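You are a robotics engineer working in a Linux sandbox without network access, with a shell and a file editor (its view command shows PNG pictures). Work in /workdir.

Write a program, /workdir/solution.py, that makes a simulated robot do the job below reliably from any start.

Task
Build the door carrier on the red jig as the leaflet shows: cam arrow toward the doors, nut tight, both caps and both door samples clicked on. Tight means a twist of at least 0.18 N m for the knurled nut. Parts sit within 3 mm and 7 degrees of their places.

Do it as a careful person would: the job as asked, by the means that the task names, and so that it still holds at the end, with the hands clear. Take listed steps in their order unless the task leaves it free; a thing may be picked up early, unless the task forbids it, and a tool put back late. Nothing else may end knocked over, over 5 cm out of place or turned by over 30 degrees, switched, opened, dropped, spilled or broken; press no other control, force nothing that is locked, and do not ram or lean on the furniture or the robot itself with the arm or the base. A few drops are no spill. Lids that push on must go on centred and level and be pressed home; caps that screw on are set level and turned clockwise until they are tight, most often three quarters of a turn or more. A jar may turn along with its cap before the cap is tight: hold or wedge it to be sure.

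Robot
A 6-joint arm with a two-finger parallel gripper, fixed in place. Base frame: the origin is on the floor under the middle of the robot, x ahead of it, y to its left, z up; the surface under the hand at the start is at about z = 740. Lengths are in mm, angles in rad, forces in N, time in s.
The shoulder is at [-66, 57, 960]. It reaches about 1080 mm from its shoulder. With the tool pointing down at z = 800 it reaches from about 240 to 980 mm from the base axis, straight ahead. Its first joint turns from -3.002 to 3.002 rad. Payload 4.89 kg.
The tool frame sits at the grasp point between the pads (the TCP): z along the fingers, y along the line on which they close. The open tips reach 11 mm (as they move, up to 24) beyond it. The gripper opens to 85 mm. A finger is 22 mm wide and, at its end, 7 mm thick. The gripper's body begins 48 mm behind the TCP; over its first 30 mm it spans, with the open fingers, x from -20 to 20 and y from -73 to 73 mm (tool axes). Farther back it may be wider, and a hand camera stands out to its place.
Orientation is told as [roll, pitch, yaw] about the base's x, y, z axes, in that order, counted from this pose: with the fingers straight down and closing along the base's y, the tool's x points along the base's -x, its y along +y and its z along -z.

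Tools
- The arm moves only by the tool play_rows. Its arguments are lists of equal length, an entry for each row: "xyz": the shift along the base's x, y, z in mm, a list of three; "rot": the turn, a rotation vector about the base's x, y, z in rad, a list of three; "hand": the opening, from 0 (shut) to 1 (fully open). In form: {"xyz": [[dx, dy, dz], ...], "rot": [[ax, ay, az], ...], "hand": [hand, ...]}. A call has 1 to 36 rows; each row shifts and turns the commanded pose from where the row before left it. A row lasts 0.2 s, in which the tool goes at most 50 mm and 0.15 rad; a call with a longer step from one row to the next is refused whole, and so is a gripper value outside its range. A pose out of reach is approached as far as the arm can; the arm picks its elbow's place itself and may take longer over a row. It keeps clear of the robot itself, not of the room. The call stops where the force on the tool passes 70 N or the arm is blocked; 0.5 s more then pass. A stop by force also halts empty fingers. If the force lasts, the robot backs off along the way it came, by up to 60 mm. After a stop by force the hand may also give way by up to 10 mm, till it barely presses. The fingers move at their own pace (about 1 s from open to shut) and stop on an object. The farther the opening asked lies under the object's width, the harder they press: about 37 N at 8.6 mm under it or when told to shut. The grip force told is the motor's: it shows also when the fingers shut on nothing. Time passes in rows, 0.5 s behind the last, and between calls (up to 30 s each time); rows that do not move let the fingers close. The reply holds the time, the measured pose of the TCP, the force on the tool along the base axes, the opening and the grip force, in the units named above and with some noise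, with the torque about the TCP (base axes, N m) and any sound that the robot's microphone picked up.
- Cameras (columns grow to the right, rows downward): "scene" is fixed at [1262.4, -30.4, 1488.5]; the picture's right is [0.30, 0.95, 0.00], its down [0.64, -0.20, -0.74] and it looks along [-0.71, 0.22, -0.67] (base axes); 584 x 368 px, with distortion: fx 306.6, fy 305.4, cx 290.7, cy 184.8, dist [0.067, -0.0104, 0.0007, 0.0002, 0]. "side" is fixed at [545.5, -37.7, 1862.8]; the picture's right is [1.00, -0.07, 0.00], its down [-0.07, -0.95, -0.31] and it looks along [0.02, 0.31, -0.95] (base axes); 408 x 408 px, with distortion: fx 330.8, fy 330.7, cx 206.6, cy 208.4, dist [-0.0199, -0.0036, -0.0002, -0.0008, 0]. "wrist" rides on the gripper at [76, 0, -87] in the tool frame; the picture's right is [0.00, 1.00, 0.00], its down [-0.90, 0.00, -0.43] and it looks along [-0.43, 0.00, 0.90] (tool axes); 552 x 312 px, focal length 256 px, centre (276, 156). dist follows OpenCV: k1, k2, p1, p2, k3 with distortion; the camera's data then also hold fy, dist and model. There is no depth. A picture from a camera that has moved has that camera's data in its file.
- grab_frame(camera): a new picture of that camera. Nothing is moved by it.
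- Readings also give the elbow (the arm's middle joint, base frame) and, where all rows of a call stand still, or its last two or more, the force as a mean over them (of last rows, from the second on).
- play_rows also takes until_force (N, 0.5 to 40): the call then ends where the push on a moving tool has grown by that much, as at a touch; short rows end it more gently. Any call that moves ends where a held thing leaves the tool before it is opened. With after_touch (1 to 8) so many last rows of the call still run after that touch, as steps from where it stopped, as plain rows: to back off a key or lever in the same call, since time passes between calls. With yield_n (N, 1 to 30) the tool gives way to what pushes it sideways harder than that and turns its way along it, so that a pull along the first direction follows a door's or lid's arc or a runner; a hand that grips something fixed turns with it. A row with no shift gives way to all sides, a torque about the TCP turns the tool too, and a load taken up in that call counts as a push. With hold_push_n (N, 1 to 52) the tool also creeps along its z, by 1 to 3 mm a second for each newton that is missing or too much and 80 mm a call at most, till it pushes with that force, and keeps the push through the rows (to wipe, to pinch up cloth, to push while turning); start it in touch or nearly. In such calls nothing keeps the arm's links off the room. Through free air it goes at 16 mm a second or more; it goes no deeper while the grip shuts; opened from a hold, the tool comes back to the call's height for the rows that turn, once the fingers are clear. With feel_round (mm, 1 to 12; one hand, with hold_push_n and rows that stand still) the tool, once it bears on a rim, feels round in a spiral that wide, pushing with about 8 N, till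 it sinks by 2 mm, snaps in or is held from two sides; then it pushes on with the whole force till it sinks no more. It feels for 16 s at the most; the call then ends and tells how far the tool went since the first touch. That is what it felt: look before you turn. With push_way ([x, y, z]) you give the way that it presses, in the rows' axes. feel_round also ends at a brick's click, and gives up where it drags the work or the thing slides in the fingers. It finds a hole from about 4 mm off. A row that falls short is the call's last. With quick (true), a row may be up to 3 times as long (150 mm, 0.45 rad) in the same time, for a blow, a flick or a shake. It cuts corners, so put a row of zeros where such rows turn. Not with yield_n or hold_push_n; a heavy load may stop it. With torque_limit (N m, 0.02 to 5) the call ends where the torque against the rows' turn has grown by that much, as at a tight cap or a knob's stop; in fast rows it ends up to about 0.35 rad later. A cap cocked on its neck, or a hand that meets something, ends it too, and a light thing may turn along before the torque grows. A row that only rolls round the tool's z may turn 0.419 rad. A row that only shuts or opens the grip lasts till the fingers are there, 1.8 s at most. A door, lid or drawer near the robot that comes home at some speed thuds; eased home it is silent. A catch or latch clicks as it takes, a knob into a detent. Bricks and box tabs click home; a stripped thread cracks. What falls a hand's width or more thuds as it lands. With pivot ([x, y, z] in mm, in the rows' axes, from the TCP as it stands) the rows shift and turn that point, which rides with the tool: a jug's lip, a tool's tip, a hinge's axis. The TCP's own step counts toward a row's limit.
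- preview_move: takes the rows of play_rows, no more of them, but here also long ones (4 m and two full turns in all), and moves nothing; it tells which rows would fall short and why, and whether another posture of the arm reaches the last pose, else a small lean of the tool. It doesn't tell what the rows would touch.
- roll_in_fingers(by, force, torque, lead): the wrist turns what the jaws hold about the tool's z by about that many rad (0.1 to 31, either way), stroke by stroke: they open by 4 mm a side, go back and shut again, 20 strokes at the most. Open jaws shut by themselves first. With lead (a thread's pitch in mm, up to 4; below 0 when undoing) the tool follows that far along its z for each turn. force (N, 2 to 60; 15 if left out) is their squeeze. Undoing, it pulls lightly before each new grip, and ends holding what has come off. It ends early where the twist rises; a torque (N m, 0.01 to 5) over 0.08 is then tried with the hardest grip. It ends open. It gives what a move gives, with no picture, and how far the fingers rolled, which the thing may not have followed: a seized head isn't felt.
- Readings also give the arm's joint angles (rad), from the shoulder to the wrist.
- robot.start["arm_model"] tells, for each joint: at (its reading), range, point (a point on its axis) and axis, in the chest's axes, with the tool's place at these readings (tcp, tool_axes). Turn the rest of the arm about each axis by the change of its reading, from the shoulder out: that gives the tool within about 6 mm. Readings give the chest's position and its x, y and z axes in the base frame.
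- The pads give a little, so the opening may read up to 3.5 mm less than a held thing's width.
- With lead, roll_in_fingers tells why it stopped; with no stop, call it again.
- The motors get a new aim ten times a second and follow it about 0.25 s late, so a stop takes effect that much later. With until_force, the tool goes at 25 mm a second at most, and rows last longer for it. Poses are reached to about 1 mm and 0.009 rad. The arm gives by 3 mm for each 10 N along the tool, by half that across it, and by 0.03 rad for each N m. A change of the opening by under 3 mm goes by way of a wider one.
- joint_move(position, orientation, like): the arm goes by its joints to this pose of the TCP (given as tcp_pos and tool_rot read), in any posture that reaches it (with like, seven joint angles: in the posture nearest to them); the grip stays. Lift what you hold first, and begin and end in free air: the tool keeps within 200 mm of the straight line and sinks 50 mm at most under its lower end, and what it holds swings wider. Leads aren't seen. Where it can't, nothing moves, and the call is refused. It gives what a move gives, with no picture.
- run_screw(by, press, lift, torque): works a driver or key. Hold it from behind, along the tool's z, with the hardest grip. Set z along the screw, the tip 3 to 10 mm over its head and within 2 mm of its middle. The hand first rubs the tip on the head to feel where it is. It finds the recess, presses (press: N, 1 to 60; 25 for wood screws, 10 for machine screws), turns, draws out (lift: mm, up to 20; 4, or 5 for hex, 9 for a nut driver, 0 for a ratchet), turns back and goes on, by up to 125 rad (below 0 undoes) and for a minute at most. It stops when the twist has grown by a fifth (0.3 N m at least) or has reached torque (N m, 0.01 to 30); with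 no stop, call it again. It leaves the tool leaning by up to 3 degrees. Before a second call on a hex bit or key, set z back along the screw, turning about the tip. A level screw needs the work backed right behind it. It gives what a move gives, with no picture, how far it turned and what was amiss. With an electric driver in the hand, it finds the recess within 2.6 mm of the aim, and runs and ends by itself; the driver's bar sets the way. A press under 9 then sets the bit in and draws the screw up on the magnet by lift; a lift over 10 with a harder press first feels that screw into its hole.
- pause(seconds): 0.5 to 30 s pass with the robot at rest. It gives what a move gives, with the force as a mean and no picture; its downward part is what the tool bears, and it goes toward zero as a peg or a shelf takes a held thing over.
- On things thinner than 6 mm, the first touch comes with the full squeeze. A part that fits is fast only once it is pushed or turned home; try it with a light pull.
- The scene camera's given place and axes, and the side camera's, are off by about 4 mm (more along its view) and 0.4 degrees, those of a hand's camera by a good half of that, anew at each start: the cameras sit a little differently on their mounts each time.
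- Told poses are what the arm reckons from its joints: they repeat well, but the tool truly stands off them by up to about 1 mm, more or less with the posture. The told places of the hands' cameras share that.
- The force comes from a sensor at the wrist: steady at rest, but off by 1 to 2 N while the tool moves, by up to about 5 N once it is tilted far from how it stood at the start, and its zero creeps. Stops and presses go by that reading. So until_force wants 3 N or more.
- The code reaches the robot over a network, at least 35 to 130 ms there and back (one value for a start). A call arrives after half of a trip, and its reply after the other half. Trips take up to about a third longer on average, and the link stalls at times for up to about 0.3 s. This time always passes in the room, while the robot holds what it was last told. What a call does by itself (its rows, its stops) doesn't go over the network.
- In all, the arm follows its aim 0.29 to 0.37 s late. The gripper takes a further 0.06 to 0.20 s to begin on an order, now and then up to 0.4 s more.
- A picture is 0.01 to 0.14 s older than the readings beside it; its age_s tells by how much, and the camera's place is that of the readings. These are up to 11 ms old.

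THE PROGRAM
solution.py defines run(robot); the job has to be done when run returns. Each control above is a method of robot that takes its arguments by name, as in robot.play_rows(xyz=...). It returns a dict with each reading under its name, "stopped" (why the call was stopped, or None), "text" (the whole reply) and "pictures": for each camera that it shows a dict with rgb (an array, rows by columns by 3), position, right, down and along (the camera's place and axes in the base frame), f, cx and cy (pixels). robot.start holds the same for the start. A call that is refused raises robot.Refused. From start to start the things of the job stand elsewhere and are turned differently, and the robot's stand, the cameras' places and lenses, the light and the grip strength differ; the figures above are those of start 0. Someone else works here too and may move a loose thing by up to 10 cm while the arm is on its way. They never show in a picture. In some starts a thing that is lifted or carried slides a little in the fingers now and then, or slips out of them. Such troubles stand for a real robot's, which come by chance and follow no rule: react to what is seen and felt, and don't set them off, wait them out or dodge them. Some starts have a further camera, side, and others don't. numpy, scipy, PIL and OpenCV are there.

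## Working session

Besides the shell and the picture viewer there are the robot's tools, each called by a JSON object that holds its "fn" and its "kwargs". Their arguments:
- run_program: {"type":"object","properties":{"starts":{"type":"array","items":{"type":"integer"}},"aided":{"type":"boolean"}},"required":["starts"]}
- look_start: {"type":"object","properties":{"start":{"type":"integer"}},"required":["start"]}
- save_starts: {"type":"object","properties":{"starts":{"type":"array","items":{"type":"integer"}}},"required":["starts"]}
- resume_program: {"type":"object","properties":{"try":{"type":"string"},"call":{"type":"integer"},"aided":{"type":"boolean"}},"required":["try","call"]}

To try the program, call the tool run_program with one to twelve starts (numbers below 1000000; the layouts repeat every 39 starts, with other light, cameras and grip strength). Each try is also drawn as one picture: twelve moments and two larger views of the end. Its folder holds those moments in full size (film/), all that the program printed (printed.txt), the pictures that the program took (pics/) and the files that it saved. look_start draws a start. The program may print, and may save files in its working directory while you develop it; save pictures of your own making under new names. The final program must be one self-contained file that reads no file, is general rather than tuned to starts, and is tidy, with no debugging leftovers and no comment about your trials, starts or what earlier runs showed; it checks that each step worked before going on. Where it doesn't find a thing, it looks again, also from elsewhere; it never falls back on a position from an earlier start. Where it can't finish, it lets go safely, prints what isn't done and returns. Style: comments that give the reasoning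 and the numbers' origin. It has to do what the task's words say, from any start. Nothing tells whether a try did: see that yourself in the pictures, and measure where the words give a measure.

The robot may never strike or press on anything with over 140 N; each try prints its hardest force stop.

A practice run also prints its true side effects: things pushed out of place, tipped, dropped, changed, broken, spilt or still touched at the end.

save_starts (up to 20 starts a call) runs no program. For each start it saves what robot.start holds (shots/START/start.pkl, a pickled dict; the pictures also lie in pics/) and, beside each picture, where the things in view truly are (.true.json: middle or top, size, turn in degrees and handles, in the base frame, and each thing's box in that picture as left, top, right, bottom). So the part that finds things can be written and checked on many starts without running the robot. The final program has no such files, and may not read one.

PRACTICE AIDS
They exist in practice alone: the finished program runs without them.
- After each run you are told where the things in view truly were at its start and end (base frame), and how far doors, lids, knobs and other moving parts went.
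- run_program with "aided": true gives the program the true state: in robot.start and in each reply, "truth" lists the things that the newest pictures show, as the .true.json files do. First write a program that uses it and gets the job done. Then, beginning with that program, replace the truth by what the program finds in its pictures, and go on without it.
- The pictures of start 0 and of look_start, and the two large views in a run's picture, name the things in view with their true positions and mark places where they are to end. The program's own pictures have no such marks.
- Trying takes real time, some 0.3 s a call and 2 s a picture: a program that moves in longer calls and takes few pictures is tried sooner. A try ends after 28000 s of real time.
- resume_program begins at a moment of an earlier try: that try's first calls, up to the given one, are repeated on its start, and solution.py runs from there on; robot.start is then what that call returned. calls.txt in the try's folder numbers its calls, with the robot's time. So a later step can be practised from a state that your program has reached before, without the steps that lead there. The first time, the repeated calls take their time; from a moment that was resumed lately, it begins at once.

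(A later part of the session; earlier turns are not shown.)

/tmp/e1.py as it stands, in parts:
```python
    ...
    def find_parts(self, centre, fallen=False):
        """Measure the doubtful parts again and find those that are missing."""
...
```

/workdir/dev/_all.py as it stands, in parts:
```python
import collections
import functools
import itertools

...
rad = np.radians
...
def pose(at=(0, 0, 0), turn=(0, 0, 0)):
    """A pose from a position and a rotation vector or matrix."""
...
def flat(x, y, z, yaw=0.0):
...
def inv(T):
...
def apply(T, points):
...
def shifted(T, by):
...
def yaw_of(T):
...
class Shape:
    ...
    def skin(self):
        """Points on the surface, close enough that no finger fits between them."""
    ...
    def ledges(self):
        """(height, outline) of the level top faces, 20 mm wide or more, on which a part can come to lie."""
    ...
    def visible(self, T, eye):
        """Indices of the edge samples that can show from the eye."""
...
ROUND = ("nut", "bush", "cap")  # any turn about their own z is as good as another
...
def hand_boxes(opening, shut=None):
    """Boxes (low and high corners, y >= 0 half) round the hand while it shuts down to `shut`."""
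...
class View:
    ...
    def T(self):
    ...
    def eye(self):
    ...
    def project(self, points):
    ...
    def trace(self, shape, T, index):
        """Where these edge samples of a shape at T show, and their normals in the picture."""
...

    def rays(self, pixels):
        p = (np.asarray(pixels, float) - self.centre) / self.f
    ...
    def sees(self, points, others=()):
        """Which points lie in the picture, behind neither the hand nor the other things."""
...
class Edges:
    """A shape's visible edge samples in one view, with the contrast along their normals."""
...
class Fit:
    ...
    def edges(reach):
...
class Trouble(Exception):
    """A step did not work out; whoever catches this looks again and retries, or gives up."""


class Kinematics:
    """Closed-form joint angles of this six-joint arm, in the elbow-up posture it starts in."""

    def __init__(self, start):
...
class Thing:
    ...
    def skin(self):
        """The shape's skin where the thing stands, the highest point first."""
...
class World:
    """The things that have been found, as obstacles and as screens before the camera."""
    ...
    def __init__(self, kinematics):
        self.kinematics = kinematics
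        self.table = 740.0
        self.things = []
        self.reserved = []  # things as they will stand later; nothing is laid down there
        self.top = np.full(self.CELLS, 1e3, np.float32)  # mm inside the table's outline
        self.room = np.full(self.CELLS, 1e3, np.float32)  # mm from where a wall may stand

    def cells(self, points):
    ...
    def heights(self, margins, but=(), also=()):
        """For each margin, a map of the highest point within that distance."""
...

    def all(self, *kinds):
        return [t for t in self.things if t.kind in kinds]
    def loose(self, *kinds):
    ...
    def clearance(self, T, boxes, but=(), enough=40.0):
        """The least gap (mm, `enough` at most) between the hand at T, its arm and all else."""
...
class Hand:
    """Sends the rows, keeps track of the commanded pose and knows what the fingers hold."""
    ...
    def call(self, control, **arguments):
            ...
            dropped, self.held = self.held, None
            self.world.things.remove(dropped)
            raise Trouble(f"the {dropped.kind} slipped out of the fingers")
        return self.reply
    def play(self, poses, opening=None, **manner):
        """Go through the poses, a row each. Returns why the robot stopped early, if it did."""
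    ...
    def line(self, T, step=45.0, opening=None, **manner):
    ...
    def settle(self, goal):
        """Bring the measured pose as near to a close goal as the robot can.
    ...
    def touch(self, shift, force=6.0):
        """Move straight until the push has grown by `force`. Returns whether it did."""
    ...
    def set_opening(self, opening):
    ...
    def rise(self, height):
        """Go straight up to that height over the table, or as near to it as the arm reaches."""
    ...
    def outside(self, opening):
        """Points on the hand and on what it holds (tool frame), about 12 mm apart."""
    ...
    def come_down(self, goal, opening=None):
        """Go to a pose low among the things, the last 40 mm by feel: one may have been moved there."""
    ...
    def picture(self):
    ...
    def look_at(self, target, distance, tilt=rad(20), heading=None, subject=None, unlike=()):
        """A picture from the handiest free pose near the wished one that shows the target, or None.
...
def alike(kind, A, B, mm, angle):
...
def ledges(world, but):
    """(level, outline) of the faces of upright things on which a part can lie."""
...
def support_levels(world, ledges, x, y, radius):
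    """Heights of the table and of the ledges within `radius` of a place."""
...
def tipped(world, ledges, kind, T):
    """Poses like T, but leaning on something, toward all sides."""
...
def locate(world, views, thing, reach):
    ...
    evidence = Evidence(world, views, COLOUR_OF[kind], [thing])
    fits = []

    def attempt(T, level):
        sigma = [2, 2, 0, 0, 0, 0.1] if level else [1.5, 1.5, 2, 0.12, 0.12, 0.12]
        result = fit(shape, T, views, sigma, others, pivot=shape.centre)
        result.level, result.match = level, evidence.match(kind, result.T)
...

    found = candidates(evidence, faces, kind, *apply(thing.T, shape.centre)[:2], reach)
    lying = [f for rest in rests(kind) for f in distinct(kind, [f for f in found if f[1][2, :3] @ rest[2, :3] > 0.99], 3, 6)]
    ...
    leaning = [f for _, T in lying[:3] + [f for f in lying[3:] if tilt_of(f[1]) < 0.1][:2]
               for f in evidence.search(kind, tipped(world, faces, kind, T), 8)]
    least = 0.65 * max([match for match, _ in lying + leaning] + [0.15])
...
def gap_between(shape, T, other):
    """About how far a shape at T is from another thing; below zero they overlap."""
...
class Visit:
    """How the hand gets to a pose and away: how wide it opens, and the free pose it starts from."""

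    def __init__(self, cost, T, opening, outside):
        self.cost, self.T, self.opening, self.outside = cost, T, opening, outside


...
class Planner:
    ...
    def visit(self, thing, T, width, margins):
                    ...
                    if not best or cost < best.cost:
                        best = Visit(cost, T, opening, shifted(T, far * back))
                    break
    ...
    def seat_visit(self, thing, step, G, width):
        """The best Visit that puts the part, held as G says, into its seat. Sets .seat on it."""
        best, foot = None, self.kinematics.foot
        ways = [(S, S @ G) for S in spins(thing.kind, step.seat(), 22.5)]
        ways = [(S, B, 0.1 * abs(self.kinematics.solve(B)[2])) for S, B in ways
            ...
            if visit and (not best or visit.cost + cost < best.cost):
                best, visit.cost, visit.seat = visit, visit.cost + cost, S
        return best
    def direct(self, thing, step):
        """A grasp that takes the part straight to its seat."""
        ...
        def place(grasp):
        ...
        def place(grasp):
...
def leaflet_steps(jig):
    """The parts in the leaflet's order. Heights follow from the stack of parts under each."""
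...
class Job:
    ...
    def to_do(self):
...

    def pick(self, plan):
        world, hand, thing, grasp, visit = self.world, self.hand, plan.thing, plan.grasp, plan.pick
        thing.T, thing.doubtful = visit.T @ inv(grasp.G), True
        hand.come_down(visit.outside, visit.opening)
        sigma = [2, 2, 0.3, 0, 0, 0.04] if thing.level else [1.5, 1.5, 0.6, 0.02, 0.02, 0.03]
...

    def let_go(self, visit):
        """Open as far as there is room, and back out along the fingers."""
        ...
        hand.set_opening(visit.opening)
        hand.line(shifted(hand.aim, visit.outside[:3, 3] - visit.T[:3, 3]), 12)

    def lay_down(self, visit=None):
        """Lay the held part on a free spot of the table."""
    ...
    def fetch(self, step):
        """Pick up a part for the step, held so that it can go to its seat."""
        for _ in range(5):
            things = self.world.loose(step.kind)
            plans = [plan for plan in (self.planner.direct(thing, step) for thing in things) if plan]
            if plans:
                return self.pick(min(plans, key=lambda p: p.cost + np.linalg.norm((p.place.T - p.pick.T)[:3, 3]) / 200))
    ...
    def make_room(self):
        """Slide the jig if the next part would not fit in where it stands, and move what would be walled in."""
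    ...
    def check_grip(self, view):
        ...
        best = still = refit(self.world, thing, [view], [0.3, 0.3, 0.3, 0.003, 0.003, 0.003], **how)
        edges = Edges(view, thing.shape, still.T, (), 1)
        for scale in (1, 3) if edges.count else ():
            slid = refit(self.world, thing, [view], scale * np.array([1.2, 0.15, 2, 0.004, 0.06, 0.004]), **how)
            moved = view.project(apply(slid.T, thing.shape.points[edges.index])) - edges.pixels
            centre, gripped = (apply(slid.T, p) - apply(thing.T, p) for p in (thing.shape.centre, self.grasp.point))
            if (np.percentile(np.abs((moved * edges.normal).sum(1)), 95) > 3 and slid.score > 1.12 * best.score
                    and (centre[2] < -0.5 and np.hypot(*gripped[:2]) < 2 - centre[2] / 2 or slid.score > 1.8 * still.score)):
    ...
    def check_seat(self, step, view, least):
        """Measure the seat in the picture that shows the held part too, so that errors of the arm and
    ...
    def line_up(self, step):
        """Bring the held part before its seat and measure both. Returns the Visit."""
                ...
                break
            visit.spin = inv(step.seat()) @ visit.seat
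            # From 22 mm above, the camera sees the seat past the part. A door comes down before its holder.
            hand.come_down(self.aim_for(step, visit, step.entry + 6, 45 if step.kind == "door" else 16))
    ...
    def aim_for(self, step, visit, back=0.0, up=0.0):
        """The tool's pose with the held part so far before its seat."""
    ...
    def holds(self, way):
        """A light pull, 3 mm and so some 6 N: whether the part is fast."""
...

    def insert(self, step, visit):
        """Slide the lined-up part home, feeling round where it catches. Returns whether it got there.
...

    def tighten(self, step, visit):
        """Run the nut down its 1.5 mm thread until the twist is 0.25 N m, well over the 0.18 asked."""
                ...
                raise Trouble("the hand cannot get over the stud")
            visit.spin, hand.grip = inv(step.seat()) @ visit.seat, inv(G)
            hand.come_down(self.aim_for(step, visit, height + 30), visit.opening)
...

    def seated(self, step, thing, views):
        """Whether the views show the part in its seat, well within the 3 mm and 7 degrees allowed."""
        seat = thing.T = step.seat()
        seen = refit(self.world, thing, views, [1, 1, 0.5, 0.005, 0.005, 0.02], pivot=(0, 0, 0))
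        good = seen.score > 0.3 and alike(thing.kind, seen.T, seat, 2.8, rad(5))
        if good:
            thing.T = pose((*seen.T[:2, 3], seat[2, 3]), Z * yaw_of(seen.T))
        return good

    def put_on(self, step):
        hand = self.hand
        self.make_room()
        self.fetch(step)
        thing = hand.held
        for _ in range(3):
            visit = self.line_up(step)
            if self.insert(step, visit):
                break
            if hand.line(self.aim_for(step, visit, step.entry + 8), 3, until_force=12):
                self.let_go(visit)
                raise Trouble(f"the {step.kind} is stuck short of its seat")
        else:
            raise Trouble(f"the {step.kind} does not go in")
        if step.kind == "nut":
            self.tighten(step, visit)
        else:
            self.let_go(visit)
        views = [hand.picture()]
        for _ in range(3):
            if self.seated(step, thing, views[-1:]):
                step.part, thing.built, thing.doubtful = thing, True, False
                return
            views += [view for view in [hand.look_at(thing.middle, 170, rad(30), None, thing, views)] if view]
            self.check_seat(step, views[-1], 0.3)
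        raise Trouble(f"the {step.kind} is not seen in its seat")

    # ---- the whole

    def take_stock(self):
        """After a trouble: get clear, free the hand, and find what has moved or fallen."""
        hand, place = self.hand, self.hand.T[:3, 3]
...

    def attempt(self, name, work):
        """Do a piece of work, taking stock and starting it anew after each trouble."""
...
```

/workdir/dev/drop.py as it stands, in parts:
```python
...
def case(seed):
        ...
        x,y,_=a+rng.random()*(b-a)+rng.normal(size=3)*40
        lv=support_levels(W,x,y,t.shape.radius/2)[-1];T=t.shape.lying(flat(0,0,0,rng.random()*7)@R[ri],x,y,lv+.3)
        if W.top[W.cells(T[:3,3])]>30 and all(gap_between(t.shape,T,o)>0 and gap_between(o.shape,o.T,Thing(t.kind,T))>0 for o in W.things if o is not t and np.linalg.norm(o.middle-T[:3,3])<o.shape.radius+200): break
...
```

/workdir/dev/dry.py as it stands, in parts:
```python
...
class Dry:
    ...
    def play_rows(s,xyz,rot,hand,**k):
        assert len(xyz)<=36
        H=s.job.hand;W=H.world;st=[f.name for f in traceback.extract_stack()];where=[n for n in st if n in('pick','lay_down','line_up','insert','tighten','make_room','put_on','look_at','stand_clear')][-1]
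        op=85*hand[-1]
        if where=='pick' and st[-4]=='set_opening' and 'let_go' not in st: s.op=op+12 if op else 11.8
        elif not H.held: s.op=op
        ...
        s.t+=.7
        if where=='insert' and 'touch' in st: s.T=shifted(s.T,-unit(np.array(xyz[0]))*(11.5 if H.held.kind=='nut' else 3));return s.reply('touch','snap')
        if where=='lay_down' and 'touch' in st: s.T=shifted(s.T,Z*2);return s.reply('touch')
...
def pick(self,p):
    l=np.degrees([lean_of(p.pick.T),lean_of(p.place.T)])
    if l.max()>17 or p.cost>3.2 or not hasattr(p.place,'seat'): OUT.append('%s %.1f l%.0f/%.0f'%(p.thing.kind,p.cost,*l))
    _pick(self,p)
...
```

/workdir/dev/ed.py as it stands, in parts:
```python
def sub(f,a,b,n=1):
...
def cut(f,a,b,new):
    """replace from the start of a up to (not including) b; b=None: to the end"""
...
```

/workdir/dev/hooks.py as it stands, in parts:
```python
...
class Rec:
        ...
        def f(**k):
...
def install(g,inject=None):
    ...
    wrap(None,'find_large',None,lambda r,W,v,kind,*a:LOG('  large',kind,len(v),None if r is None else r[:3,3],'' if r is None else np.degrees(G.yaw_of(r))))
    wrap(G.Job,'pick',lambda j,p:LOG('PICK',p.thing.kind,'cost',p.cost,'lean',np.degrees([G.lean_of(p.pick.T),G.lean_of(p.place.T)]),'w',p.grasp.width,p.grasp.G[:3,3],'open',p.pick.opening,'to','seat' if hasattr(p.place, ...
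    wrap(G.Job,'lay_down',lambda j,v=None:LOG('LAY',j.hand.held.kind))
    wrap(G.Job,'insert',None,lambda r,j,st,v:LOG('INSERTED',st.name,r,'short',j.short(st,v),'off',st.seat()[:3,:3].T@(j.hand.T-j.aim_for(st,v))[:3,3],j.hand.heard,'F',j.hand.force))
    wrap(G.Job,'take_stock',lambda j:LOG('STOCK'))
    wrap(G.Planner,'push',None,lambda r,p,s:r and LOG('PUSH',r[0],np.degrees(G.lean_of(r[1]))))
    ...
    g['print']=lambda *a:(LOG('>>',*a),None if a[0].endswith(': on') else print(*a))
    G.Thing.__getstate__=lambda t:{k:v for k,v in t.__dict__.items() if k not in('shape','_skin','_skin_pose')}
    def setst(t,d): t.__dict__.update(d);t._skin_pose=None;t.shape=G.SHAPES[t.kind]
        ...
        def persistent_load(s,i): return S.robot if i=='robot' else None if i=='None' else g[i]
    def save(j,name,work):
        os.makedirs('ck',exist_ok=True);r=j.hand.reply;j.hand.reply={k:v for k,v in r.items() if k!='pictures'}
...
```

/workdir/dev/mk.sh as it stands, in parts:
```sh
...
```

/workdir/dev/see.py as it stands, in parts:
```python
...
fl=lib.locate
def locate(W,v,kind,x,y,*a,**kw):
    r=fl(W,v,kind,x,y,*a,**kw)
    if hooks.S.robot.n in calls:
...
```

```bash
cd /workdir/dev; PYTHONPATH=. python3 /tmp/e1.py; for r in ../runs/019_* ../runs/020_*; do echo "$(basename $r): $(grep '>>' $r/log.txt | grep -v ': on$' | sed 's/^\([0-9]*\) [0-9/]* >> /\1 /; s/the [a-z ]* slipped out of the fingers/SLIP/' | cut -c1-60 | tr '\n' ';' | cut -c1-420)"; done
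```

```text
019_start0: 304 The door carrier is built.;
019_start11: 367 The door carrier is built.;
019_start13: 327 The door carrier is built.;
019_start19: 124 right damper: the damper does not go in;170 left damper: SLIP;332 right cap: the cap is not where it was;376 left cap: no grip takes the cap to its seat;379 left cap: no grip takes the cap to its seat;381 left cap: no grip takes the cap to its seat;383 left cap: no grip takes the cap to its seat;385 left cap: no grip takes the cap to its seat;387 left cap: no grip takes the cap to its seat;389 left cap: no grip t
019_start27: 194 left damper: no grip takes the damper to its seat;290 left damper: no grip takes the damper to its seat;383 left damper: no grip takes the damper to its seat;473 left damper: no grip takes the damper to its seat;566 left damper: no grip takes the damper to its seat;655 left damper: no grip takes the damper to its seat;744 left damper: no grip takes the damper to its seat;756 left damper: SLIP;756 Giving up: the l
019_start3: 362 The door carrier is built.;
019_start34: 417 The door carrier is built.;
019_start37: 89 left arm: SLIP;98 left arm: no grip takes the arm to its seat;103 left arm: no grip takes the arm to its seat;105 left arm: no grip takes the arm to its seat;107 left arm: no grip takes the arm to its seat;109 left arm: no grip takes the arm to its seat;111 left arm: no grip takes the arm to its seat;113 left arm: no grip takes the arm to its seat;113 Giving up: the left arm did not work out in 8 attempts. ;
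019_start45: 106 right damper: SLIP;280 left cap: no grip takes the cap to its seat;285 left cap: no grip takes the cap to its seat;287 left cap: no grip takes the cap to its seat;289 left cap: no grip takes the cap to its seat;291 left cap: no grip takes the cap to its seat;293 left cap: no grip takes the cap to its seat;295 left cap: no grip takes the cap to its seat;297 left cap: no grip takes the cap to its seat;297 Giving up
019_start47: 65 search for the parts: the hand was stopped on its way: st;67 search for the parts: the hand was stopped on its way: st;68 search for the parts: the hand was stopped on its way: st;69 search for the parts: the hand was stopped on its way: st;71 search for the parts: the hand was stopped on its way: st;73 search for the parts: the hand was stopped on its way: st;75 search for the parts: the hand was stopped on its w
019_start5: 327 The door carrier is built.;
019_start7: 67 right arm: SLIP;164 cam: SLIP;189 nut: no grip takes the nut to its seat;192 nut: no grip takes the nut to its seat;194 nut: no grip takes the nut to its seat;196 nut: no grip takes the nut to its seat;198 nut: no grip takes the nut to its seat;200 nut: no grip takes the nut to its seat;202 nut: no grip takes the nut to its seat;204 nut: no grip takes the nut to its seat;204 Giving up: the nut did not work out in 
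020_start10: 79 left arm: SLIP;219 left bush: SLIP;252 right holder: SLIP;396 The door carrier is built.;
020_start18: 362 The door carrier is built.;
020_start22: 338 The door carrier is built.;
020_start24: 128 left damper: SLIP;289 left cap: the cap does not sit in the fingers as it did;314 left cap: the cap does not sit in the fingers as it did;400 The door carrier is built.;
020_start31: 344 The door carrier is built.;
020_start32: 275 left cap: the cap is not where it was;287 left cap: the cap is not where it was;403 The door carrier is built.;
020_start46: 169 nut: SLIP;186 nut: the fingers did not get round the nut;364 The door carrier is built.;
020_start55: 300 left cap: no grip takes the cap to its seat;459 The door carrier is built.;
020_start58: 355 The door carrier is built.;
020_start66: 192 nut: SLIP;203 nut: no grip takes the nut to its seat;242 nut: no grip takes the nut to its seat;247 nut: no grip takes the nut to its seat;302 nut: a nut is nowhere to be seen;350 nut: a nut is nowhere to be seen;377 nut: no grip takes the nut to its seat;424 nut: a nut is nowhere to be seen;424 Giving up: the nut did not work out in 8 attempts. Not d;
020_start76: 364 The door carrier is built.;
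020_start86: 80 search for the parts: a bush is nowhere to be seen;296 left holder: the left holder is not where it was;343 left cap: the cap is not where it was;472 The door carrier is built.;
```

```bash
cd /workdir/dev; cat > /tmp/e2.py <<'EOF'
from ed import *
# a dropped part stays in the world, lowered on what lies under it
sub('d_motion','''            self.world.things.remove(dropped)
''','''            dropped.T = self.world.lowered(dropped)
''')
sub('d_motion','''    def all(self, *kinds):''','''    def lowered(self, thing):
        """Where a thing would first touch down if it fell straight."""
        under = self.heights([9], [thing])[0][self.cells(thing.skin)]
        return shifted(thing.T, -Z * max((thing.skin[:, 2] - under).min(), 0))

    def all(self, *kinds):''')
sub('e_find','''        sigma = [2, 2, 0, 0, 0, 0.1] if level else [1.5, 1.5, 2, 0.12, 0.12, 0.12]
''','''        sigma = [2 * size, 2 * size, 0, 0, 0, 0.1] if level else [1.5 * size, 1.5 * size, 2 * size, 0.12, 0.12, 0.12]
''')
sub('e_find','''    fits = []

    def attempt''','''    fits, size = [], max(1, shape.radius / 45)

    def attempt''')
sub('e_find','''*apply(thing.T, shape.centre)[:2], reach)''','''*apply(thing.T, shape.centre)[:2], reach * size)''')
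sub('e_find','''tipped(world, faces, kind, T), 8)]''','''tipped(world, faces, kind, T), 8 * size)]''')

cut('i_job','    def pick(self, plan):','    def let_go','''    def take_hold(self, plan):
        """Shut the fingers on a part, and measure how it sits between them."""
        world, hand, thing, grasp, visit = self.world, self.hand, plan.thing, plan.grasp, plan.pick
        thing.T, thing.doubtful = visit.T @ inv(grasp.G), True
        hand.come_down(visit.outside, visit.opening)
        sigma = [2, 2, 0.3, 0, 0, 0.04] if thing.level else [1.5, 1.5, 0.6, 0.02, 0.02, 0.03]
        seen = refit(world, thing, [hand.picture()], sigma, pivot=grasp.G[:3, 3])
        if seen.score < 0.35:
            raise Trouble(f"the {thing.kind} is not where it was")
        thing.T, goal = seen.T, seen.T @ grasp.G
        hand.settle(shifted(goal, visit.back))
        blocked = hand.touch((goal - hand.T)[:3, 3], 7) and np.linalg.norm((goal - hand.T)[:3, 3]) > 2.5
        if not blocked:
            hand.set_opening(grasp.width - 12)  # past the 8.6 mm that give the full squeeze
        if blocked or not -4.5 < hand.opening - grasp.width < 2:
            thing.shunned.append(goal)
            self.let_go(visit)
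            raise Trouble(f"the fingers did not get round the {thing.kind}")
        # Shutting centres the part between the pads. A leaning one may also tip as they touch it.
        closing = hand.T[:3, 1]
        thing.T = shifted(thing.T, closing * (closing @ (hand.T - goal)[:3, 3]))
        sigma = [1, 0.3, 0.3, 0.003, 0.01, 0.02] if thing.level else [1.5, 0.3, 1, 0.01, 0.06, 0.02]
        thing.T = refit(world, thing, [hand.picture()], sigma, axes=hand.T[:3, :3], pivot=grasp.G[:3, 3]).T
        hand.held, hand.grip, hand.width, self.grasp = thing, inv(hand.T) @ thing.T, hand.opening, grasp

    def pick(self, plan):
        """Grip a part and lift it clear: straight up, or back along the fingers from under an overhang."""
        hand, thing = self.hand, plan.thing
        self.take_hold(plan)
        boxes = hand_boxes(hand.opening)
        upward = all(self.world.clearance(shifted(hand.T, up * Z), boxes, [thing], 1) > 0.5 for up in (15, 35, 60, 90))
        if hand.touch(Z * (25 if upward else 4), 14):
            thing.shunned.append(plan.pick.T)
            self.let_go(plan.pick)
            raise Trouble(f"the {thing.kind} does not come free")
        if not upward:
            hand.line(shifted(hand.aim, plan.pick.back), 10)

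''')
sub('i_job','shifted(hand.aim, visit.outside[:3, 3] - visit.T[:3, 3])','shifted(hand.aim, visit.back)')
sub('i_job','hand.come_down(visit.outside, visit.opening)','hand.come_down(shifted(visit.T, visit.back), visit.opening)')
sub('g_grasp','''    """How the hand gets to a pose and away: how wide it opens, and the free pose it starts from."""

    def __init__(self, cost, T, opening, outside):
        self.cost, self.T, self.opening, self.outside = cost, T, opening, outside
''','''    """How the hand gets to a pose and away: how wide it opens, and the shift back into free air."""

    def __init__(self, cost, T, opening, back):
        self.cost, self.T, self.opening, self.back = cost, T, opening, back
        self.spin = np.eye(4)  # at a seat, how a round part is turned in it
''')
sub('g_grasp','Visit(cost, T, opening, shifted(T, far * back))','Visit(cost, T, opening, far * back)')
sub('g_grasp','''into its seat. Sets .seat on it."""
        best, foot = None, self.kinematics.foot
''','''into its seat."""
        best = None
''')
sub('g_grasp','best, visit.cost, visit.seat = visit, visit.cost + cost, S','best, visit.cost, visit.spin = visit, visit.cost + cost, inv(step.seat()) @ S')
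sub('i_job','''            visit.spin = inv(step.seat()) @ visit.seat
            # From''','''            # From''')
sub('i_job','visit.spin, hand.grip = inv(step.seat()) @ visit.seat, inv(G)','hand.grip = inv(G)')
sub('i_job','''            things = self.world.loose(step.kind)
            plans''','''            things = self.world.loose(step.kind)
            things = [t for t in things if gap_between(t.shape, step.seat(), t) < 15] or things  # one that blocks the seat
            plans''')
sub('i_job','''        edges = Edges(view, thing.shape, still.T, (), 1)
        for scale in (1, 3) if edges.count else ():
''','''        for scale in (1, 3):
''')
sub('i_job','''            moved = view.project(apply(slid.T, thing.shape.points[edges.index])) - edges.pixels
''','')
sub('i_job','np.percentile(np.abs((moved * edges.normal).sum(1)), 95) > 3','view.shift(thing.shape, still.T, slid.T) > 3')
sub('c_vision','''    def rays(self''','''    def shift(self, shape, A, B):
        """By how many px the most moved of a shape's visible edges show elsewhere at pose B than at A."""
        index = shape.visible(A, self.eye)
        index = index[self.sees(apply(A, shape.points[index]))]
        pixels, normals = self.trace(shape, A, index)
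        moved = self.project(apply(B, shape.points[index])) - pixels
        return np.percentile(np.r_[0, np.abs((moved * normals).sum(1))], 95)

    def rays(self''')
cut('i_job','    def insert(self','    def tighten','''    def push_home(self, step, visit):
        """Push the held part along its way, feeling round where it catches. Returns whether it got home.

        Caps and doors click at 3 N, and the jig slides at 12 N or more, hence the light pushes.
        """
        hand, way, clicks = self.hand, step.way(), step.kind in ("cap", "door")
        rest = 8.5 if step.kind == "nut" else 0.0  # where the nut meets its thread
        hand.heard = ""
        hand.touch(way * (max(self.short(step, visit), 0) + 3), 7)
        for reach in (3, 5):
            if self.short(step, visit) > rest + (2 if clicks else 4) and "snap" not in hand.heard:
                hand.play([hand.aim] * 2, hold_push_n=8 if step.kind == "door" else 10, feel_round=reach, push_way=way.tolist())
        if clicks and "snap" not in hand.heard and self.short(step, visit) < 5:
            hand.touch(way * 4, 11)
            return "snap" in hand.heard or self.holds(way)
        return self.short(step, visit) < rest + 4 or clicks and "snap" in hand.heard

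    def insert(self, step):
        """Line the held part up and slide it home, backing off to measure anew if it catches. Returns the Visit."""
        hand = self.hand
        for _ in range(3):
            visit = self.line_up(step)
            start = self.aim_for(step, visit, step.entry + 4)
            if not hand.line(start, 5, until_force=7):
                hand.settle(start)
                if self.push_home(step, visit):
                    return visit
            self.back_off(step, visit)
        raise Trouble(f"the {step.kind} does not go in")

    def back_off(self, step, visit):
        hand = self.hand
        if hand.touch(step.way() * (self.short(step, visit) - step.entry - 8), 12):
            self.let_go(visit)
            raise Trouble(f"the {step.kind} is stuck short of its seat")

    def resume(self, step):
        """Grip a part that a trouble left on its way into the seat, and push it home.

        Returns the Visit, or None if the part is yet to be fetched or inserted.
        """
        for thing in self.world.loose(step.kind):
            short = np.clip((step.seat() - thing.T)[:3, 3] @ step.way(), 0, step.entry)
            plan = alike(thing.kind, thing.T, shifted(step.seat(), -short * step.way()), 3, rad(7)) and self.planner.direct(thing, step)
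            if plan:
                self.take_hold(plan)
                if thing.kind in ROUND:
                    plan.pick.spin = flat(0, 0, 0, yaw_of(inv(step.seat()) @ thing.T))
                if self.push_home(step, plan.pick):
                    return plan.pick
                return self.back_off(step, plan.pick)

''')
cut('i_job','    def seated(self','    # ---- the whole','''    def seated(self, step, thing, views):
        """Whether the views show the part in its seat, well within the 3 mm and 7 degrees allowed.

        One that is perched on the seat's rim shows in a free fit, which then finds clearly more edges elsewhere.
        """
        seat, free = step.seat(), []
        for up in (5, 0):
            thing.T = shifted(seat, up * Z)
            free.append(refit(self.world, thing, views, [2.5, 2.5, 2.5, 0.08, 0.08, 0.06], pivot=thing.shape.centre))
        seen = refit(self.world, thing, views, [1, 1, 0.5, 0.005, 0.005, 0.02], pivot=(0, 0, 0))
        other = max(free, key=lambda f: f.score)
        if other.score > 1.2 * seen.score and max(view.shift(thing.shape, seen.T, other.T) for view in views) > 4:
            seen = other
        good = seen.score > 0.3 and alike(thing.kind, seen.T, seat, 2.8, rad(5))
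        thing.T = pose((*seen.T[:2, 3], seat[2, 3]), Z * yaw_of(seen.T)) if good else seen.T
        return good

    def confirm(self, step, thing):
        """Look at the released part from above and from its flanks until two views show it seated."""
        views, flank = [self.hand.picture()], yaw_of(step.seat()) + np.pi / 2
        thing.T = step.seat()
        for k in range(3):
            view = self.hand.look_at(thing.middle, 170, rad(40), flank + np.pi * k, thing, views)
            views += [view] if view else []
            if k:
                self.check_seat(step, views[-1], 0.3)
            if self.seated(step, thing, views[-2:]):
                step.part, thing.built, thing.doubtful = thing, True, False
                return
        raise Trouble(f"the {step.kind} is not seen in its seat")

    def put_on(self, step):
        visit = self.resume(step)
        if not self.hand.held:
            self.make_room()
            self.fetch(step)
        thing, visit = self.hand.held, visit or self.insert(step)
        if step.kind == "nut":
            self.tighten(step, visit)
        else:
            self.let_go(visit)
        self.confirm(step, thing)

''')
cut('i_job','    def attempt(self',None,'''    def start_over(self):
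        self.hand.rise(390)
        self.world = self.hand.world = self.scout.world = self.planner.world = World(self.world.kinematics)

    def attempt(self, name, work, recover):
        """Do a piece of work, recovering and starting it anew after each trouble."""
        for attempt in range(self.ATTEMPTS):
            try:
                if attempt:
                    recover()
                return work()
            except TROUBLES as trouble:
                print(f"{name}: {trouble}")
        raise Trouble(f"the {name} did not work out in {self.ATTEMPTS} attempts")

    def run(self):
        scout = self.scout
        self.attempt("survey", scout.survey, self.start_over)
        self.steps = leaflet_steps(scout.jig)
        self.attempt("search for the parts", lambda: scout.find_parts(scout.jig.middle), self.take_stock)
        for step in self.steps:
            self.attempt(step.name, lambda: self.put_on(step), self.take_stock)
            print(f"{step.name}: on")

    def stand_clear(self):
        """Lay down what the hand holds, on a free spot or else right where it is, and lift the hand away."""
        hand = self.hand
        with contextlib.suppress(*TROUBLES):
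            if hand.held:
                self.lay_down()
        with contextlib.suppress(*TROUBLES):
            if hand.held:
                hand.touch(Z * (self.world.table - hand.aim[2, 3]), 5)
                hand.held = None
                hand.set_opening(hand.opening + 10)
            hand.rise(330)


def run(robot):
    job = Job(robot)
    try:
        job.run()
    except Trouble as trouble:
        print(f"Giving up: {trouble}. Not done: {', '.join(step.name for step in job.to_do) or 'everything'}.")
    else:
        print("The door carrier is built.")
    job.stand_clear()
''')
sub('i_job','''        self.hand.rise(390)
        self.world = self.hand.world = self.scout.world = self.planner.world = World(self.world.kinematics)
''','''        self.hand.rise(390)
        self.world.forget()
        self.hand.camera.mount, self.scout.views = np.eye(4), []
''')
sub('d_motion','''        self.table = 740.0
        self.things = []
''','''        self.table = 740.0
        self.forget()

    def forget(self):
        self.things = []
''')
sub('d_motion','''retries, or gives up."""

''','''retries, or gives up."""


TROUBLES = (Trouble, ValueError, cv2.error)  # a picture that shows next to nothing can upset a fit's arithmetic

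''')
sub('a_geometry','import collections\n','import collections\nimport contextlib\n')
EOF
PYTHONPATH=. python3 /tmp/e2.py
python3 - <<'EOF'
s=open('/workdir/dev/hooks.py').read()
s=s.replace("wrap(G.Job,'pick',","wrap(G.Job,'take_hold',").replace("'to','seat' if hasattr(p.place,'seat') else p.place.T[:3,3]","'to',sys._getframe(3).f_code.co_name,p.place.T[:3,3]")
s=s.replace("wrap(G.Job,'insert',","wrap(G.Job,'push_home',").replace("def save(j,name,work):","def save(j,name,*work):")
s=s.replace("    wrap(G.Job,'take_stock'","    wrap(G.Job,'seated',None,lambda r,j,st,t,v:LOG('SEATED',st.name,r,len(v),dp(t.T,st.seat()),tru(t)))\n    wrap(G.Job,'take_stock'")
s=s.replace("    G.Thing.__getstate__","    g['TROUBLES']=(G.Trouble,)\n    G.Thing.__getstate__")
open('/workdir/dev/hooks.py','w').write(s)
s=open('/workdir/dev/dry.py').read()
s=s.replace("in('pick','lay_down','line_up','insert','tighten'","in('pick','take_hold','lay_down','line_up','insert','push_home','tighten'").replace("if where=='pick' and st[-4]","if where=='take_hold' and st[-4]").replace("if where=='insert' and 'touch' in st","if where=='push_home' and 'touch' in st")
s=s.replace(" or not hasattr(p.place,'seat')"," or sys._getframe(1).f_code.co_name!='fetch'")
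open('/workdir/dev/dry.py','w').write(s)
s=open('/workdir/dev/see.py').read()
s=s.replace("def locate(W,v,kind,x,y,*a,**kw):\n    r=fl(W,v,kind,x,y,*a,**kw)","def locate(W,v,t,*a,**kw):\n    r=fl(W,v,t,*a,**kw);kind=t.kind")
open('/workdir/dev/see.py','w').write(s)
s=open('/workdir/dev/drop.py').read()
s=s.replace("support_levels(W,x,y,","support_levels(W,ledges(W,[t]),x,y,")
open('/workdir/dev/drop.py','w').write(s)
EOF
export OMP_NUM_THREADS=1 OPENBLAS_NUM_THREADS=1; python3 -c "import lib"; (timeout 500 python3 dry.py 0 1 2 3 4 5 6 > /tmp/d1.txt 2>&1 &  timeout 500 python3 dry.py 7 8 9 10 11 12 13 > /tmp/d2.txt 2>&1; wait); cut -c1-250 /tmp/d1.txt /tmp/d2.txt
```

```text
0 damper 1.2 l19/0; cam 1.1 l21/0  | 547s cpu25
1 cap 3.0 l30/30  | 550s cpu21
2 nut 1.4 l20/15; bush 3.4 l9/30; bush 5.4 l2/45  | 544s cpu23
3 damper 12.2 l30/52; >table t89; damper 5.8 l59/30; nut 1.5 l34/0; cap 12.6 l60/15; >table t91; cap 2.6 l31/30; >table t1  | 634s cpu29
4 damper 12.0 l45/38; >table t89; damper 5.9 l44/45; PUSH 15 l0 left 0.0  | 602s cpu26
5 cap 3.6 l30/30; PUSH 45 l0 left 0.0  | 598s cpu30
6   | 535s cpu23
7 damper 4.0 l30/30; door 1.9 l30/30; >table t0; nut 4.4 l30/30; door 2.4 l30/30  | 573s cpu32
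8   | 550s cpu19
9 cap 2.8 l30/30  | 546s cpu28
10 cap 12.9 l30/45; >table t91; cap 3.8 l46/30; >table t1; PUSH 15 l0 left 0.0  | 638s cpu31
11 nut 3.5 l30/30; bush 5.8 l30/30; PUSH 75 l0 left 0.0  | 586s cpu30
12 damper 4.1 l15/15  | 553s cpu25
13 damper 3.9 l15/52; >table t0; bush 3.1 l22/15  | 580s cpu24
```

```bash
cd /workdir/dev; cat > lab.py <<'EOF'
"""drop lab: let go of the part at a random row of its carry"""
import numpy as np,traceback,os
P=dict(arm=.5,damper=.4,cam=.6,nut=.6,bush=.35,holder=.5,cap=.4,door=.6)
def inject(G,S,LOG):
    rng=np.random.default_rng(int(S.robot.start['pictures']['wrist']['rgb'].astype(np.int64).sum()));G.Job.ATTEMPTS=5;decided=set()
    call=G.Hand.call
    def c(h,control,**a):
        fr=[f.name for f in traceback.extract_stack()]
        if control=='play_rows' and h.held and 'go' in fr and 'line_up' in fr and S.job.to_do[0].name not in decided:
            name=S.job.to_do[0].name;decided.add(name)
            if rng.random()<P[name.split()[-1]]:
                n=len(a['xyz']);k=n if rng.random()<.1 else int(rng.integers(0,n))
                z=[[0,0,0]]*3;a=dict(xyz=(a['xyz']+z)[:k+2],rot=(a['rot']+z)[:k+2],hand=a['hand'][:k]+[min(1,(h.opening+10)/85)]*2)
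                a={q:v[-36:] if q=='hand' else v[:36] for q,v in a.items()}
                r=S.robot.play_rows(**a);LOG('DROP',name,'row',k,'of',n,np.array(r['tcp_pos']))
                a=dict(xyz=[[0,0,0]],rot=[[0,0,0]],hand=[h.asked/85])
        return call(h,control,**a)
    G.Hand.call=c
EOF
./mk.sh - lab
```

```text
(no output)
```

{"fn": "run_program", "kwargs": {"starts": [100,101,102,103], "aided": true}}

```text
start 100: the program ran to its end; ended at 1410 s after 471 calls; force stops 0; side effects: dc holder r on the floor; picture: runs/021_start100/film.png
truly, at the start (base frame, mm): carrier jig middle [693.0, 495.0, 809.0], turned -45.0 degrees; carrier arm middle [455.0, 590.0, 791.0], turned -137.0 degrees; damper middle [486.0, 463.0, 749.0], turned -72.0 degrees; pivot bush middle [579.0, 387.0, 744.0], turned -121.0 degrees; left door holder middle [301.0, 658.0, 765.0], turned 133.0 degrees; carrier arm middle [803.0, 250.0, 791.0], turned -142.0 degrees; damper middle [631.0, 253.0, 749.0], turned -17.0 degrees; pivot bush middle [807.0, 130.0, 756.0], turned 115.0 degrees; right door holder middle [844.0, 87.0, 765.0], turned 128.0 degrees; cam middle [287.0, 816.0, 746.0], turned -155.0 degrees; pivot cap middle [399.0, 699.0, 759.0], turned 125.0 degrees; door sample middle [462.0, 777.0, 802.0], turned -137.0 degrees; pivot cap middle [1034.0, 162.0, 747.0], turned 102.0 degrees; door sample middle [988.0, 226.0, 802.0], turned 38.0 degrees; knurled nut middle [924.0, 377.0, 759.0], turned -35.0 degrees
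truly, at the end (base frame, mm): carrier jig middle [693.0, 495.0, 809.0], turned -45.0 degrees; carrier arm middle [597.0, 530.0, 847.0], turned -180.0 degrees; damper middle [732.0, 590.0, 849.0], turned 135.0 degrees; pivot bush middle [730.0, 308.0, 835.0], turned -127.0 degrees; left door holder middle [301.0, 658.0, 765.0], turned 133.0 degrees; carrier arm middle [729.0, 398.0, 847.0], turned -90.0 degrees; damper middle [787.0, 534.0, 849.0], turned -45.0 degrees; pivot bush middle [507.0, 529.0, 835.0], turned 130.0 degrees; right door holder middle [547.0, -26.0, 13.0], turned 29.0 degrees; cam middle [723.0, 526.0, 859.0], turned -45.0 degrees; pivot cap middle [399.0, 699.0, 759.0], turned 125.0 degrees; door sample middle [462.0, 777.0, 802.0], turned -137.0 degrees; pivot cap middle [1034.0, 162.0, 747.0], turned 102.0 degrees; door sample middle [988.0, 226.0, 802.0], turned 38.0 degrees; knurled nut middle [728.0, 530.0, 872.0], turned 72.0 degrees; leaflet middle [941.0, 661.0, 873.0], turned -54.0 degrees
right arm: the arm slipped out of the fingers
left arm: the arm slipped out of the fingers
nut: the nut slipped out of the fingers
right bush: the bush slipped out of the fingers
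right holder: the right holder slipped out of the fingers
right holder: a right holder is nowhere to be seen
right holder: a right holder is nowhere to be seen
right holder: a right holder is nowhere to be seen
right holder: a right holder is nowhere to be seen
Giving up: the right holder did not work out in 5 attempts. Not done: right holder, left holder, right cap, left cap, right door, left door.
cpu 318

start 101: the program ran to its end; ended at 1679 s after 646 calls; force stops 0; side effects: dc door r on the floor; dc nut was dropped, not set down; dc door r was dropped, not set down; picture: runs/021_start101/film.png
truly, at the start (base frame, mm): carrier jig middle [552.0, 566.0, 809.0], turned -45.0 degrees; carrier arm middle [295.0, 704.0, 791.0], turned -143.0 degrees; damper middle [362.0, 451.0, 749.0], turned 82.0 degrees; pivot bush middle [184.0, 713.0, 756.0], turned 153.0 degrees; left door holder middle [148.0, 787.0, 765.0], turned 127.0 degrees; carrier arm middle [649.0, 324.0, 791.0], turned -135.0 degrees; damper middle [862.0, 449.0, 749.0], turned -43.0 degrees; pivot bush middle [585.0, 164.0, 744.0], turned -80.0 degrees; right door holder middle [711.0, 167.0, 765.0], turned 135.0 degrees; cam middle [428.0, 826.0, 758.0], turned 141.0 degrees; pivot cap middle [263.0, 474.0, 747.0], turned 119.0 degrees; door sample middle [320.0, 889.0, 802.0], turned -143.0 degrees; pivot cap middle [746.0, 117.0, 747.0], turned 92.0 degrees; door sample middle [836.0, 324.0, 802.0], turned 45.0 degrees; knurled nut middle [763.0, 426.0, 759.0], turned -171.0 degrees
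truly, at the end (base frame, mm): carrier jig middle [552.0, 566.0, 809.0], turned -45.0 degrees; carrier arm middle [455.0, 602.0, 847.0], turned 180.0 degrees; damper middle [647.0, 605.0, 849.0], turned -44.0 degrees; pivot bush middle [365.0, 602.0, 835.0], turned 153.0 degrees; left door holder middle [372.0, 581.0, 852.0], turned 1.0 degrees; carrier arm middle [588.0, 470.0, 847.0], turned -90.0 degrees; damper middle [591.0, 661.0, 849.0], turned 134.0 degrees; pivot bush middle [588.0, 380.0, 835.0], turned -6.0 degrees; right door holder middle [567.0, 386.0, 852.0], turned -91.0 degrees; cam middle [582.0, 596.0, 859.0], turned -45.0 degrees; pivot cap middle [365.0, 602.0, 874.0], turned 179.0 degrees; door sample middle [320.0, 889.0, 802.0], turned -143.0 degrees; pivot cap middle [588.0, 380.0, 874.0], turned 39.0 degrees; door sample middle [308.0, 198.0, 19.0], turned 88.0 degrees; knurled nut middle [587.0, 601.0, 872.0], turned 172.0 degrees; leaflet middle [770.0, 772.0, 873.0], turned -35.0 degrees
search for the parts: a bush is nowhere to be seen
left arm: the arm slipped out of the fingers
nut: the nut slipped out of the fingers
nut: the nut is not where it was
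left holder: the left holder is not where it was
left holder: the left holder slipped out of the fingers
right cap: the cap slipped out of the fingers
right door: the door slipped out of the fingers
right door: a door is nowhere to be seen
right door: a door is nowhere to be seen
right door: a door is nowhere to be seen
right door: a door is nowhere to be seen
Giving up: the right door did not work out in 5 attempts. Not done: right door, left door.
cpu 296

start 102: the program ran to its end; ended at 1752 s after 645 calls; force stops 0; side effects: dc door r on the floor; picture: runs/021_start102/film.png
truly, at the start (base frame, mm): carrier jig middle [693.0, 495.0, 809.0], turned -45.0 degrees; carrier arm middle [451.0, 593.0, 791.0], turned -135.0 degrees; damper middle [305.0, 773.0, 749.0], turned 39.0 degrees; pivot bush middle [502.0, 586.0, 752.0], turned 11.0 degrees; left door holder middle [295.0, 654.0, 765.0], turned 135.0 degrees; carrier arm middle [808.0, 262.0, 791.0], turned -141.0 degrees; damper middle [611.0, 302.0, 749.0], turned 50.0 degrees; pivot bush middle [645.0, 256.0, 744.0], turned 20.0 degrees; right door holder middle [852.0, 100.0, 765.0], turned 129.0 degrees; cam middle [469.0, 404.0, 746.0], turned -107.0 degrees; pivot cap middle [199.0, 672.0, 747.0], turned 81.0 degrees; door sample middle [451.0, 780.0, 802.0], turned -135.0 degrees; pivot cap middle [778.0, 45.0, 747.0], turned 47.0 degrees; door sample middle [993.0, 241.0, 802.0], turned 39.0 degrees; knurled nut middle [819.0, 147.0, 759.0], turned -80.0 degrees; parts board middle [886.0, 223.0, 762.0], turned -51.0 degrees
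truly, at the end (base frame, mm): carrier jig middle [693.0, 495.0, 809.0], turned -45.0 degrees; carrier arm middle [597.0, 531.0, 847.0], turned 180.0 degrees; damper middle [731.0, 590.0, 849.0], turned 135.0 degrees; left door holder middle [514.0, 510.0, 852.0], turned 1.0 degrees; carrier arm middle [729.0, 399.0, 847.0], turned -90.0 degrees; damper middle [787.0, 535.0, 849.0], turned -45.0 degrees; pivot bush middle [729.0, 309.0, 835.0], turned 19.0 degrees; right door holder middle [707.0, 315.0, 852.0], turned -90.0 degrees; cam middle [724.0, 526.0, 859.0], turned -45.0 degrees; pivot cap middle [507.0, 531.0, 874.0], turned 167.0 degrees; door sample middle [451.0, 780.0, 802.0], turned -135.0 degrees; pivot cap middle [729.0, 308.0, 874.0], turned 56.0 degrees; door sample middle [592.0, -302.0, 19.0], turned 160.0 degrees; knurled nut middle [728.0, 531.0, 872.0], turned -36.0 degrees; parts board middle [421.0, 675.0, 762.0], turned -45.0 degrees
left arm: the arm slipped out of the fingers
cam: the cam slipped out of the fingers
right holder: the right holder slipped out of the fingers
left cap: the cap slipped out of the fingers
right door: the door slipped out of the fingers
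right door: a door is nowhere to be seen
right door: a door is nowhere to be seen
right door: a door is nowhere to be seen
right door: a door is nowhere to be seen
Giving up: the right door did not work out in 5 attempts. Not done: right door, left door.
cpu 351

start 103: the program ran to its end; ended at 420 s after 130 calls; force stops 0; side effects: none; picture: runs/021_start103/film.png
truly, at the start (base frame, mm): carrier jig middle [587.0, 389.0, 809.0], turned -45.0 degrees; carrier arm middle [345.0, 487.0, 791.0], turned -135.0 degrees; damper middle [513.0, 605.0, 762.0], turned -139.0 degrees; pivot bush middle [524.0, 161.0, 744.0], turned 21.0 degrees; left door holder middle [188.0, 548.0, 765.0], turned 135.0 degrees; carrier arm middle [685.0, 147.0, 791.0], turned -135.0 degrees; damper middle [941.0, 89.0, 749.0], turned -149.0 degrees; pivot bush middle [857.0, 312.0, 744.0], turned 48.0 degrees; right door holder middle [746.0, -10.0, 765.0], turned 135.0 degrees; cam middle [445.0, 626.0, 758.0], turned 45.0 degrees; pivot cap middle [262.0, 698.0, 747.0], turned 168.0 degrees; door sample middle [345.0, 674.0, 802.0], turned -135.0 degrees; pivot cap middle [774.0, 281.0, 759.0], turned 110.0 degrees; door sample middle [872.0, 147.0, 802.0], turned 45.0 degrees; knurled nut middle [627.0, -9.0, 747.0], turned -96.0 degrees; parts board middle [315.0, 569.0, 762.0], turned -45.0 degrees
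truly, at the end (base frame, mm): carrier jig middle [587.0, 389.0, 809.0], turned -45.0 degrees; carrier arm middle [622.0, 292.0, 847.0], turned -90.0 degrees; damper middle [513.0, 605.0, 762.0], turned -139.0 degrees; pivot bush middle [524.0, 161.0, 744.0], turned 21.0 degrees; left door holder middle [188.0, 548.0, 765.0], turned 135.0 degrees; carrier arm middle [663.0, 206.0, 771.0], turned -132.0 degrees; damper middle [941.0, 89.0, 749.0], turned -149.0 degrees; pivot bush middle [857.0, 312.0, 744.0], turned 48.0 degrees; right door holder middle [746.0, -10.0, 765.0], turned 135.0 degrees; cam middle [445.0, 626.0, 758.0], turned 45.0 degrees; door sample middle [345.0, 674.0, 802.0], turned -135.0 degrees; pivot cap middle [774.0, 281.0, 759.0], turned 110.0 degrees; door sample middle [872.0, 147.0, 802.0], turned 45.0 degrees; knurled nut middle [627.0, -9.0, 747.0], turned -96.0 degrees; parts board middle [767.0, 117.0, 762.0], turned -45.0 degrees
right arm: the arm slipped out of the fingers
left arm: no grip takes the arm to its seat
left arm: no grip takes the arm to its seat
left arm: no grip takes the arm to its seat
left arm: no grip takes the arm to its seat
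left arm: no grip takes the arm to its seat
Giving up: the left arm did not work out in 5 attempts. Not done: left arm, right damper, left damper, cam, nut, right bush, left bush, right holder, left holder, right cap, left cap, right door, left door.
cpu 193
```

```bash
cd /workdir/runs; for r in 021_*; do echo == $r; grep -E "DROP|>> |heard|thud" $r/log.txt | grep -v ": on$" | cut -c1-130 | head -30; done
```

```text
== 021_start100
63 184/66 DROP right arm row 0 of 11 [805.1 254.1 827.5]
64 188/66 >> right arm: the arm slipped out of the fingers
103 271/85 DROP left arm row 10 of 10 [597.1 531.9 924.1]
104 276/85 >> left arm: the arm slipped out of the fingers
198 476/110 DROP nut row 1 of 12 [867.4 421.5 854.8]
199 479/110 >> nut: the nut slipped out of the fingers
239 741/120 DROP right bush row 12 of 12 [728.6 311.0 964.6]
240 747/120 >> right bush: the bush slipped out of the fingers
290 851/131    ! play_rows thud, thud 
290 851/131 DROP right holder row 8 of 19 [717.9 183.3 867.4]
291 857/131 >> right holder: the right holder slipped out of the fingers
335 990/173 >> right holder: a right holder is nowhere to be seen
381 1142/237 >> right holder: a right holder is nowhere to be seen
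423 1269/279 >> right holder: a right holder is nowhere to be seen
470 1408/318 >> right holder: a right holder is nowhere to be seen
470 1408/318 >> Giving up: the right holder did not work out in 5 attempts. Not done: right holder, left holder, right cap, left c
== 021_start101
82 227/76 >> search for the parts: a bush is nowhere to be seen
141 359/103 DROP left arm row 0 of 10 [335.0 681.4 843.0]
142 362/103 >> left arm: the arm slipped out of the fingers
241 570/130    ! play_rows thud 
241 570/130 DROP nut row 11 of 13 [589.7 601.6 965.8]
242 576/130 >> nut: the nut slipped out of the fingers
251 597/138 >> nut: the nut is not where it was
365 1016/165 >> left holder: the left holder is not where it was
385 1061/181 DROP left holder row 5 of 15 [250.5 600.3 876.6]
386 1066/181 >> left holder: the left holder slipped out of the fingers
426 1161/203 DROP right cap row 13 of 15 [589.2 380.2 964.0]
427 1167/203 >> right cap: the cap slipped out of the fingers
483 1274/215    ! play_rows thud 
483 1274/215 DROP right door row 22 of 33 [558.9 294.6 1007.7]
484 1274/215    ! play_rows thud 
484 1281/215 >> right door: the door slipped out of the fingers
528 1400/255 >> right door: a door is nowhere to be seen
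566 1481/267 >> right door: a door is nowhere to be seen
606 1593/284 >> right door: a door is nowhere to be seen
645 1677/296 >> right door: a door is nowhere to be seen
645 1677/296 >> Giving up: the right door did not work out in 5 attempts. Not done: right door, left door.
== 021_start102
79 204/63 DROP left arm row 10 of 10 [595.7 531.4 922.1]
80 210/63 >> left arm: the arm slipped out of the fingers
160 391/91 DROP cam row 12 of 15 [728.8 529.6 961.0]
161 396/91 >> cam: the cam slipped out of the fingers
276 810/124    ! play_rows thud 
276 810/124 DROP right holder row 18 of 19 [688.3 315.9 962.6]
277 817/124 >> right holder: the right holder slipped out of the fingers
398 1119/193 DROP left cap row 9 of 16 [433.9 564.5 911.7]
399 1123/193 >> left cap: the cap slipped out of the fingers
478 1298/224    ! play_rows thud 
478 1298/224 DROP right door row 16 of 36 [695.6 75.6 909.7]
479 1298/224    ! play_rows thud 
479 1305/224 >> right door: the door slipped out of the fingers
524 1421/257 >> right door: a door is nowhere to be seen
563 1513/276 >> right door: a door is nowhere to be seen
604 1630/313 >> right door: a door is nowhere to be seen
644 1750/351 >> right door: a door is nowhere to be seen
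644 1750/351 >> Giving up: the right door did not work out in 5 attempts. Not done: right door, left door.
== 021_start103
60 185/64 DROP right arm row 4 of 10 [644.5 237.7 883.3]
61 188/64 >> right arm: the arm slipped out of the fingers
93 262/90 >> left arm: no grip takes the arm to its seat
102 288/111 >> left arm: no grip takes the arm to its seat
111 322/137 >> left arm: no grip takes the arm to its seat
120 361/164 >> left arm: no grip takes the arm to its seat
129 398/193 >> left arm: no grip takes the arm to its seat
129 398/193 >> Giving up: the left arm did not work out in 5 attempts. Not done: left arm, right damper, left damper, cam, nut, ri
```

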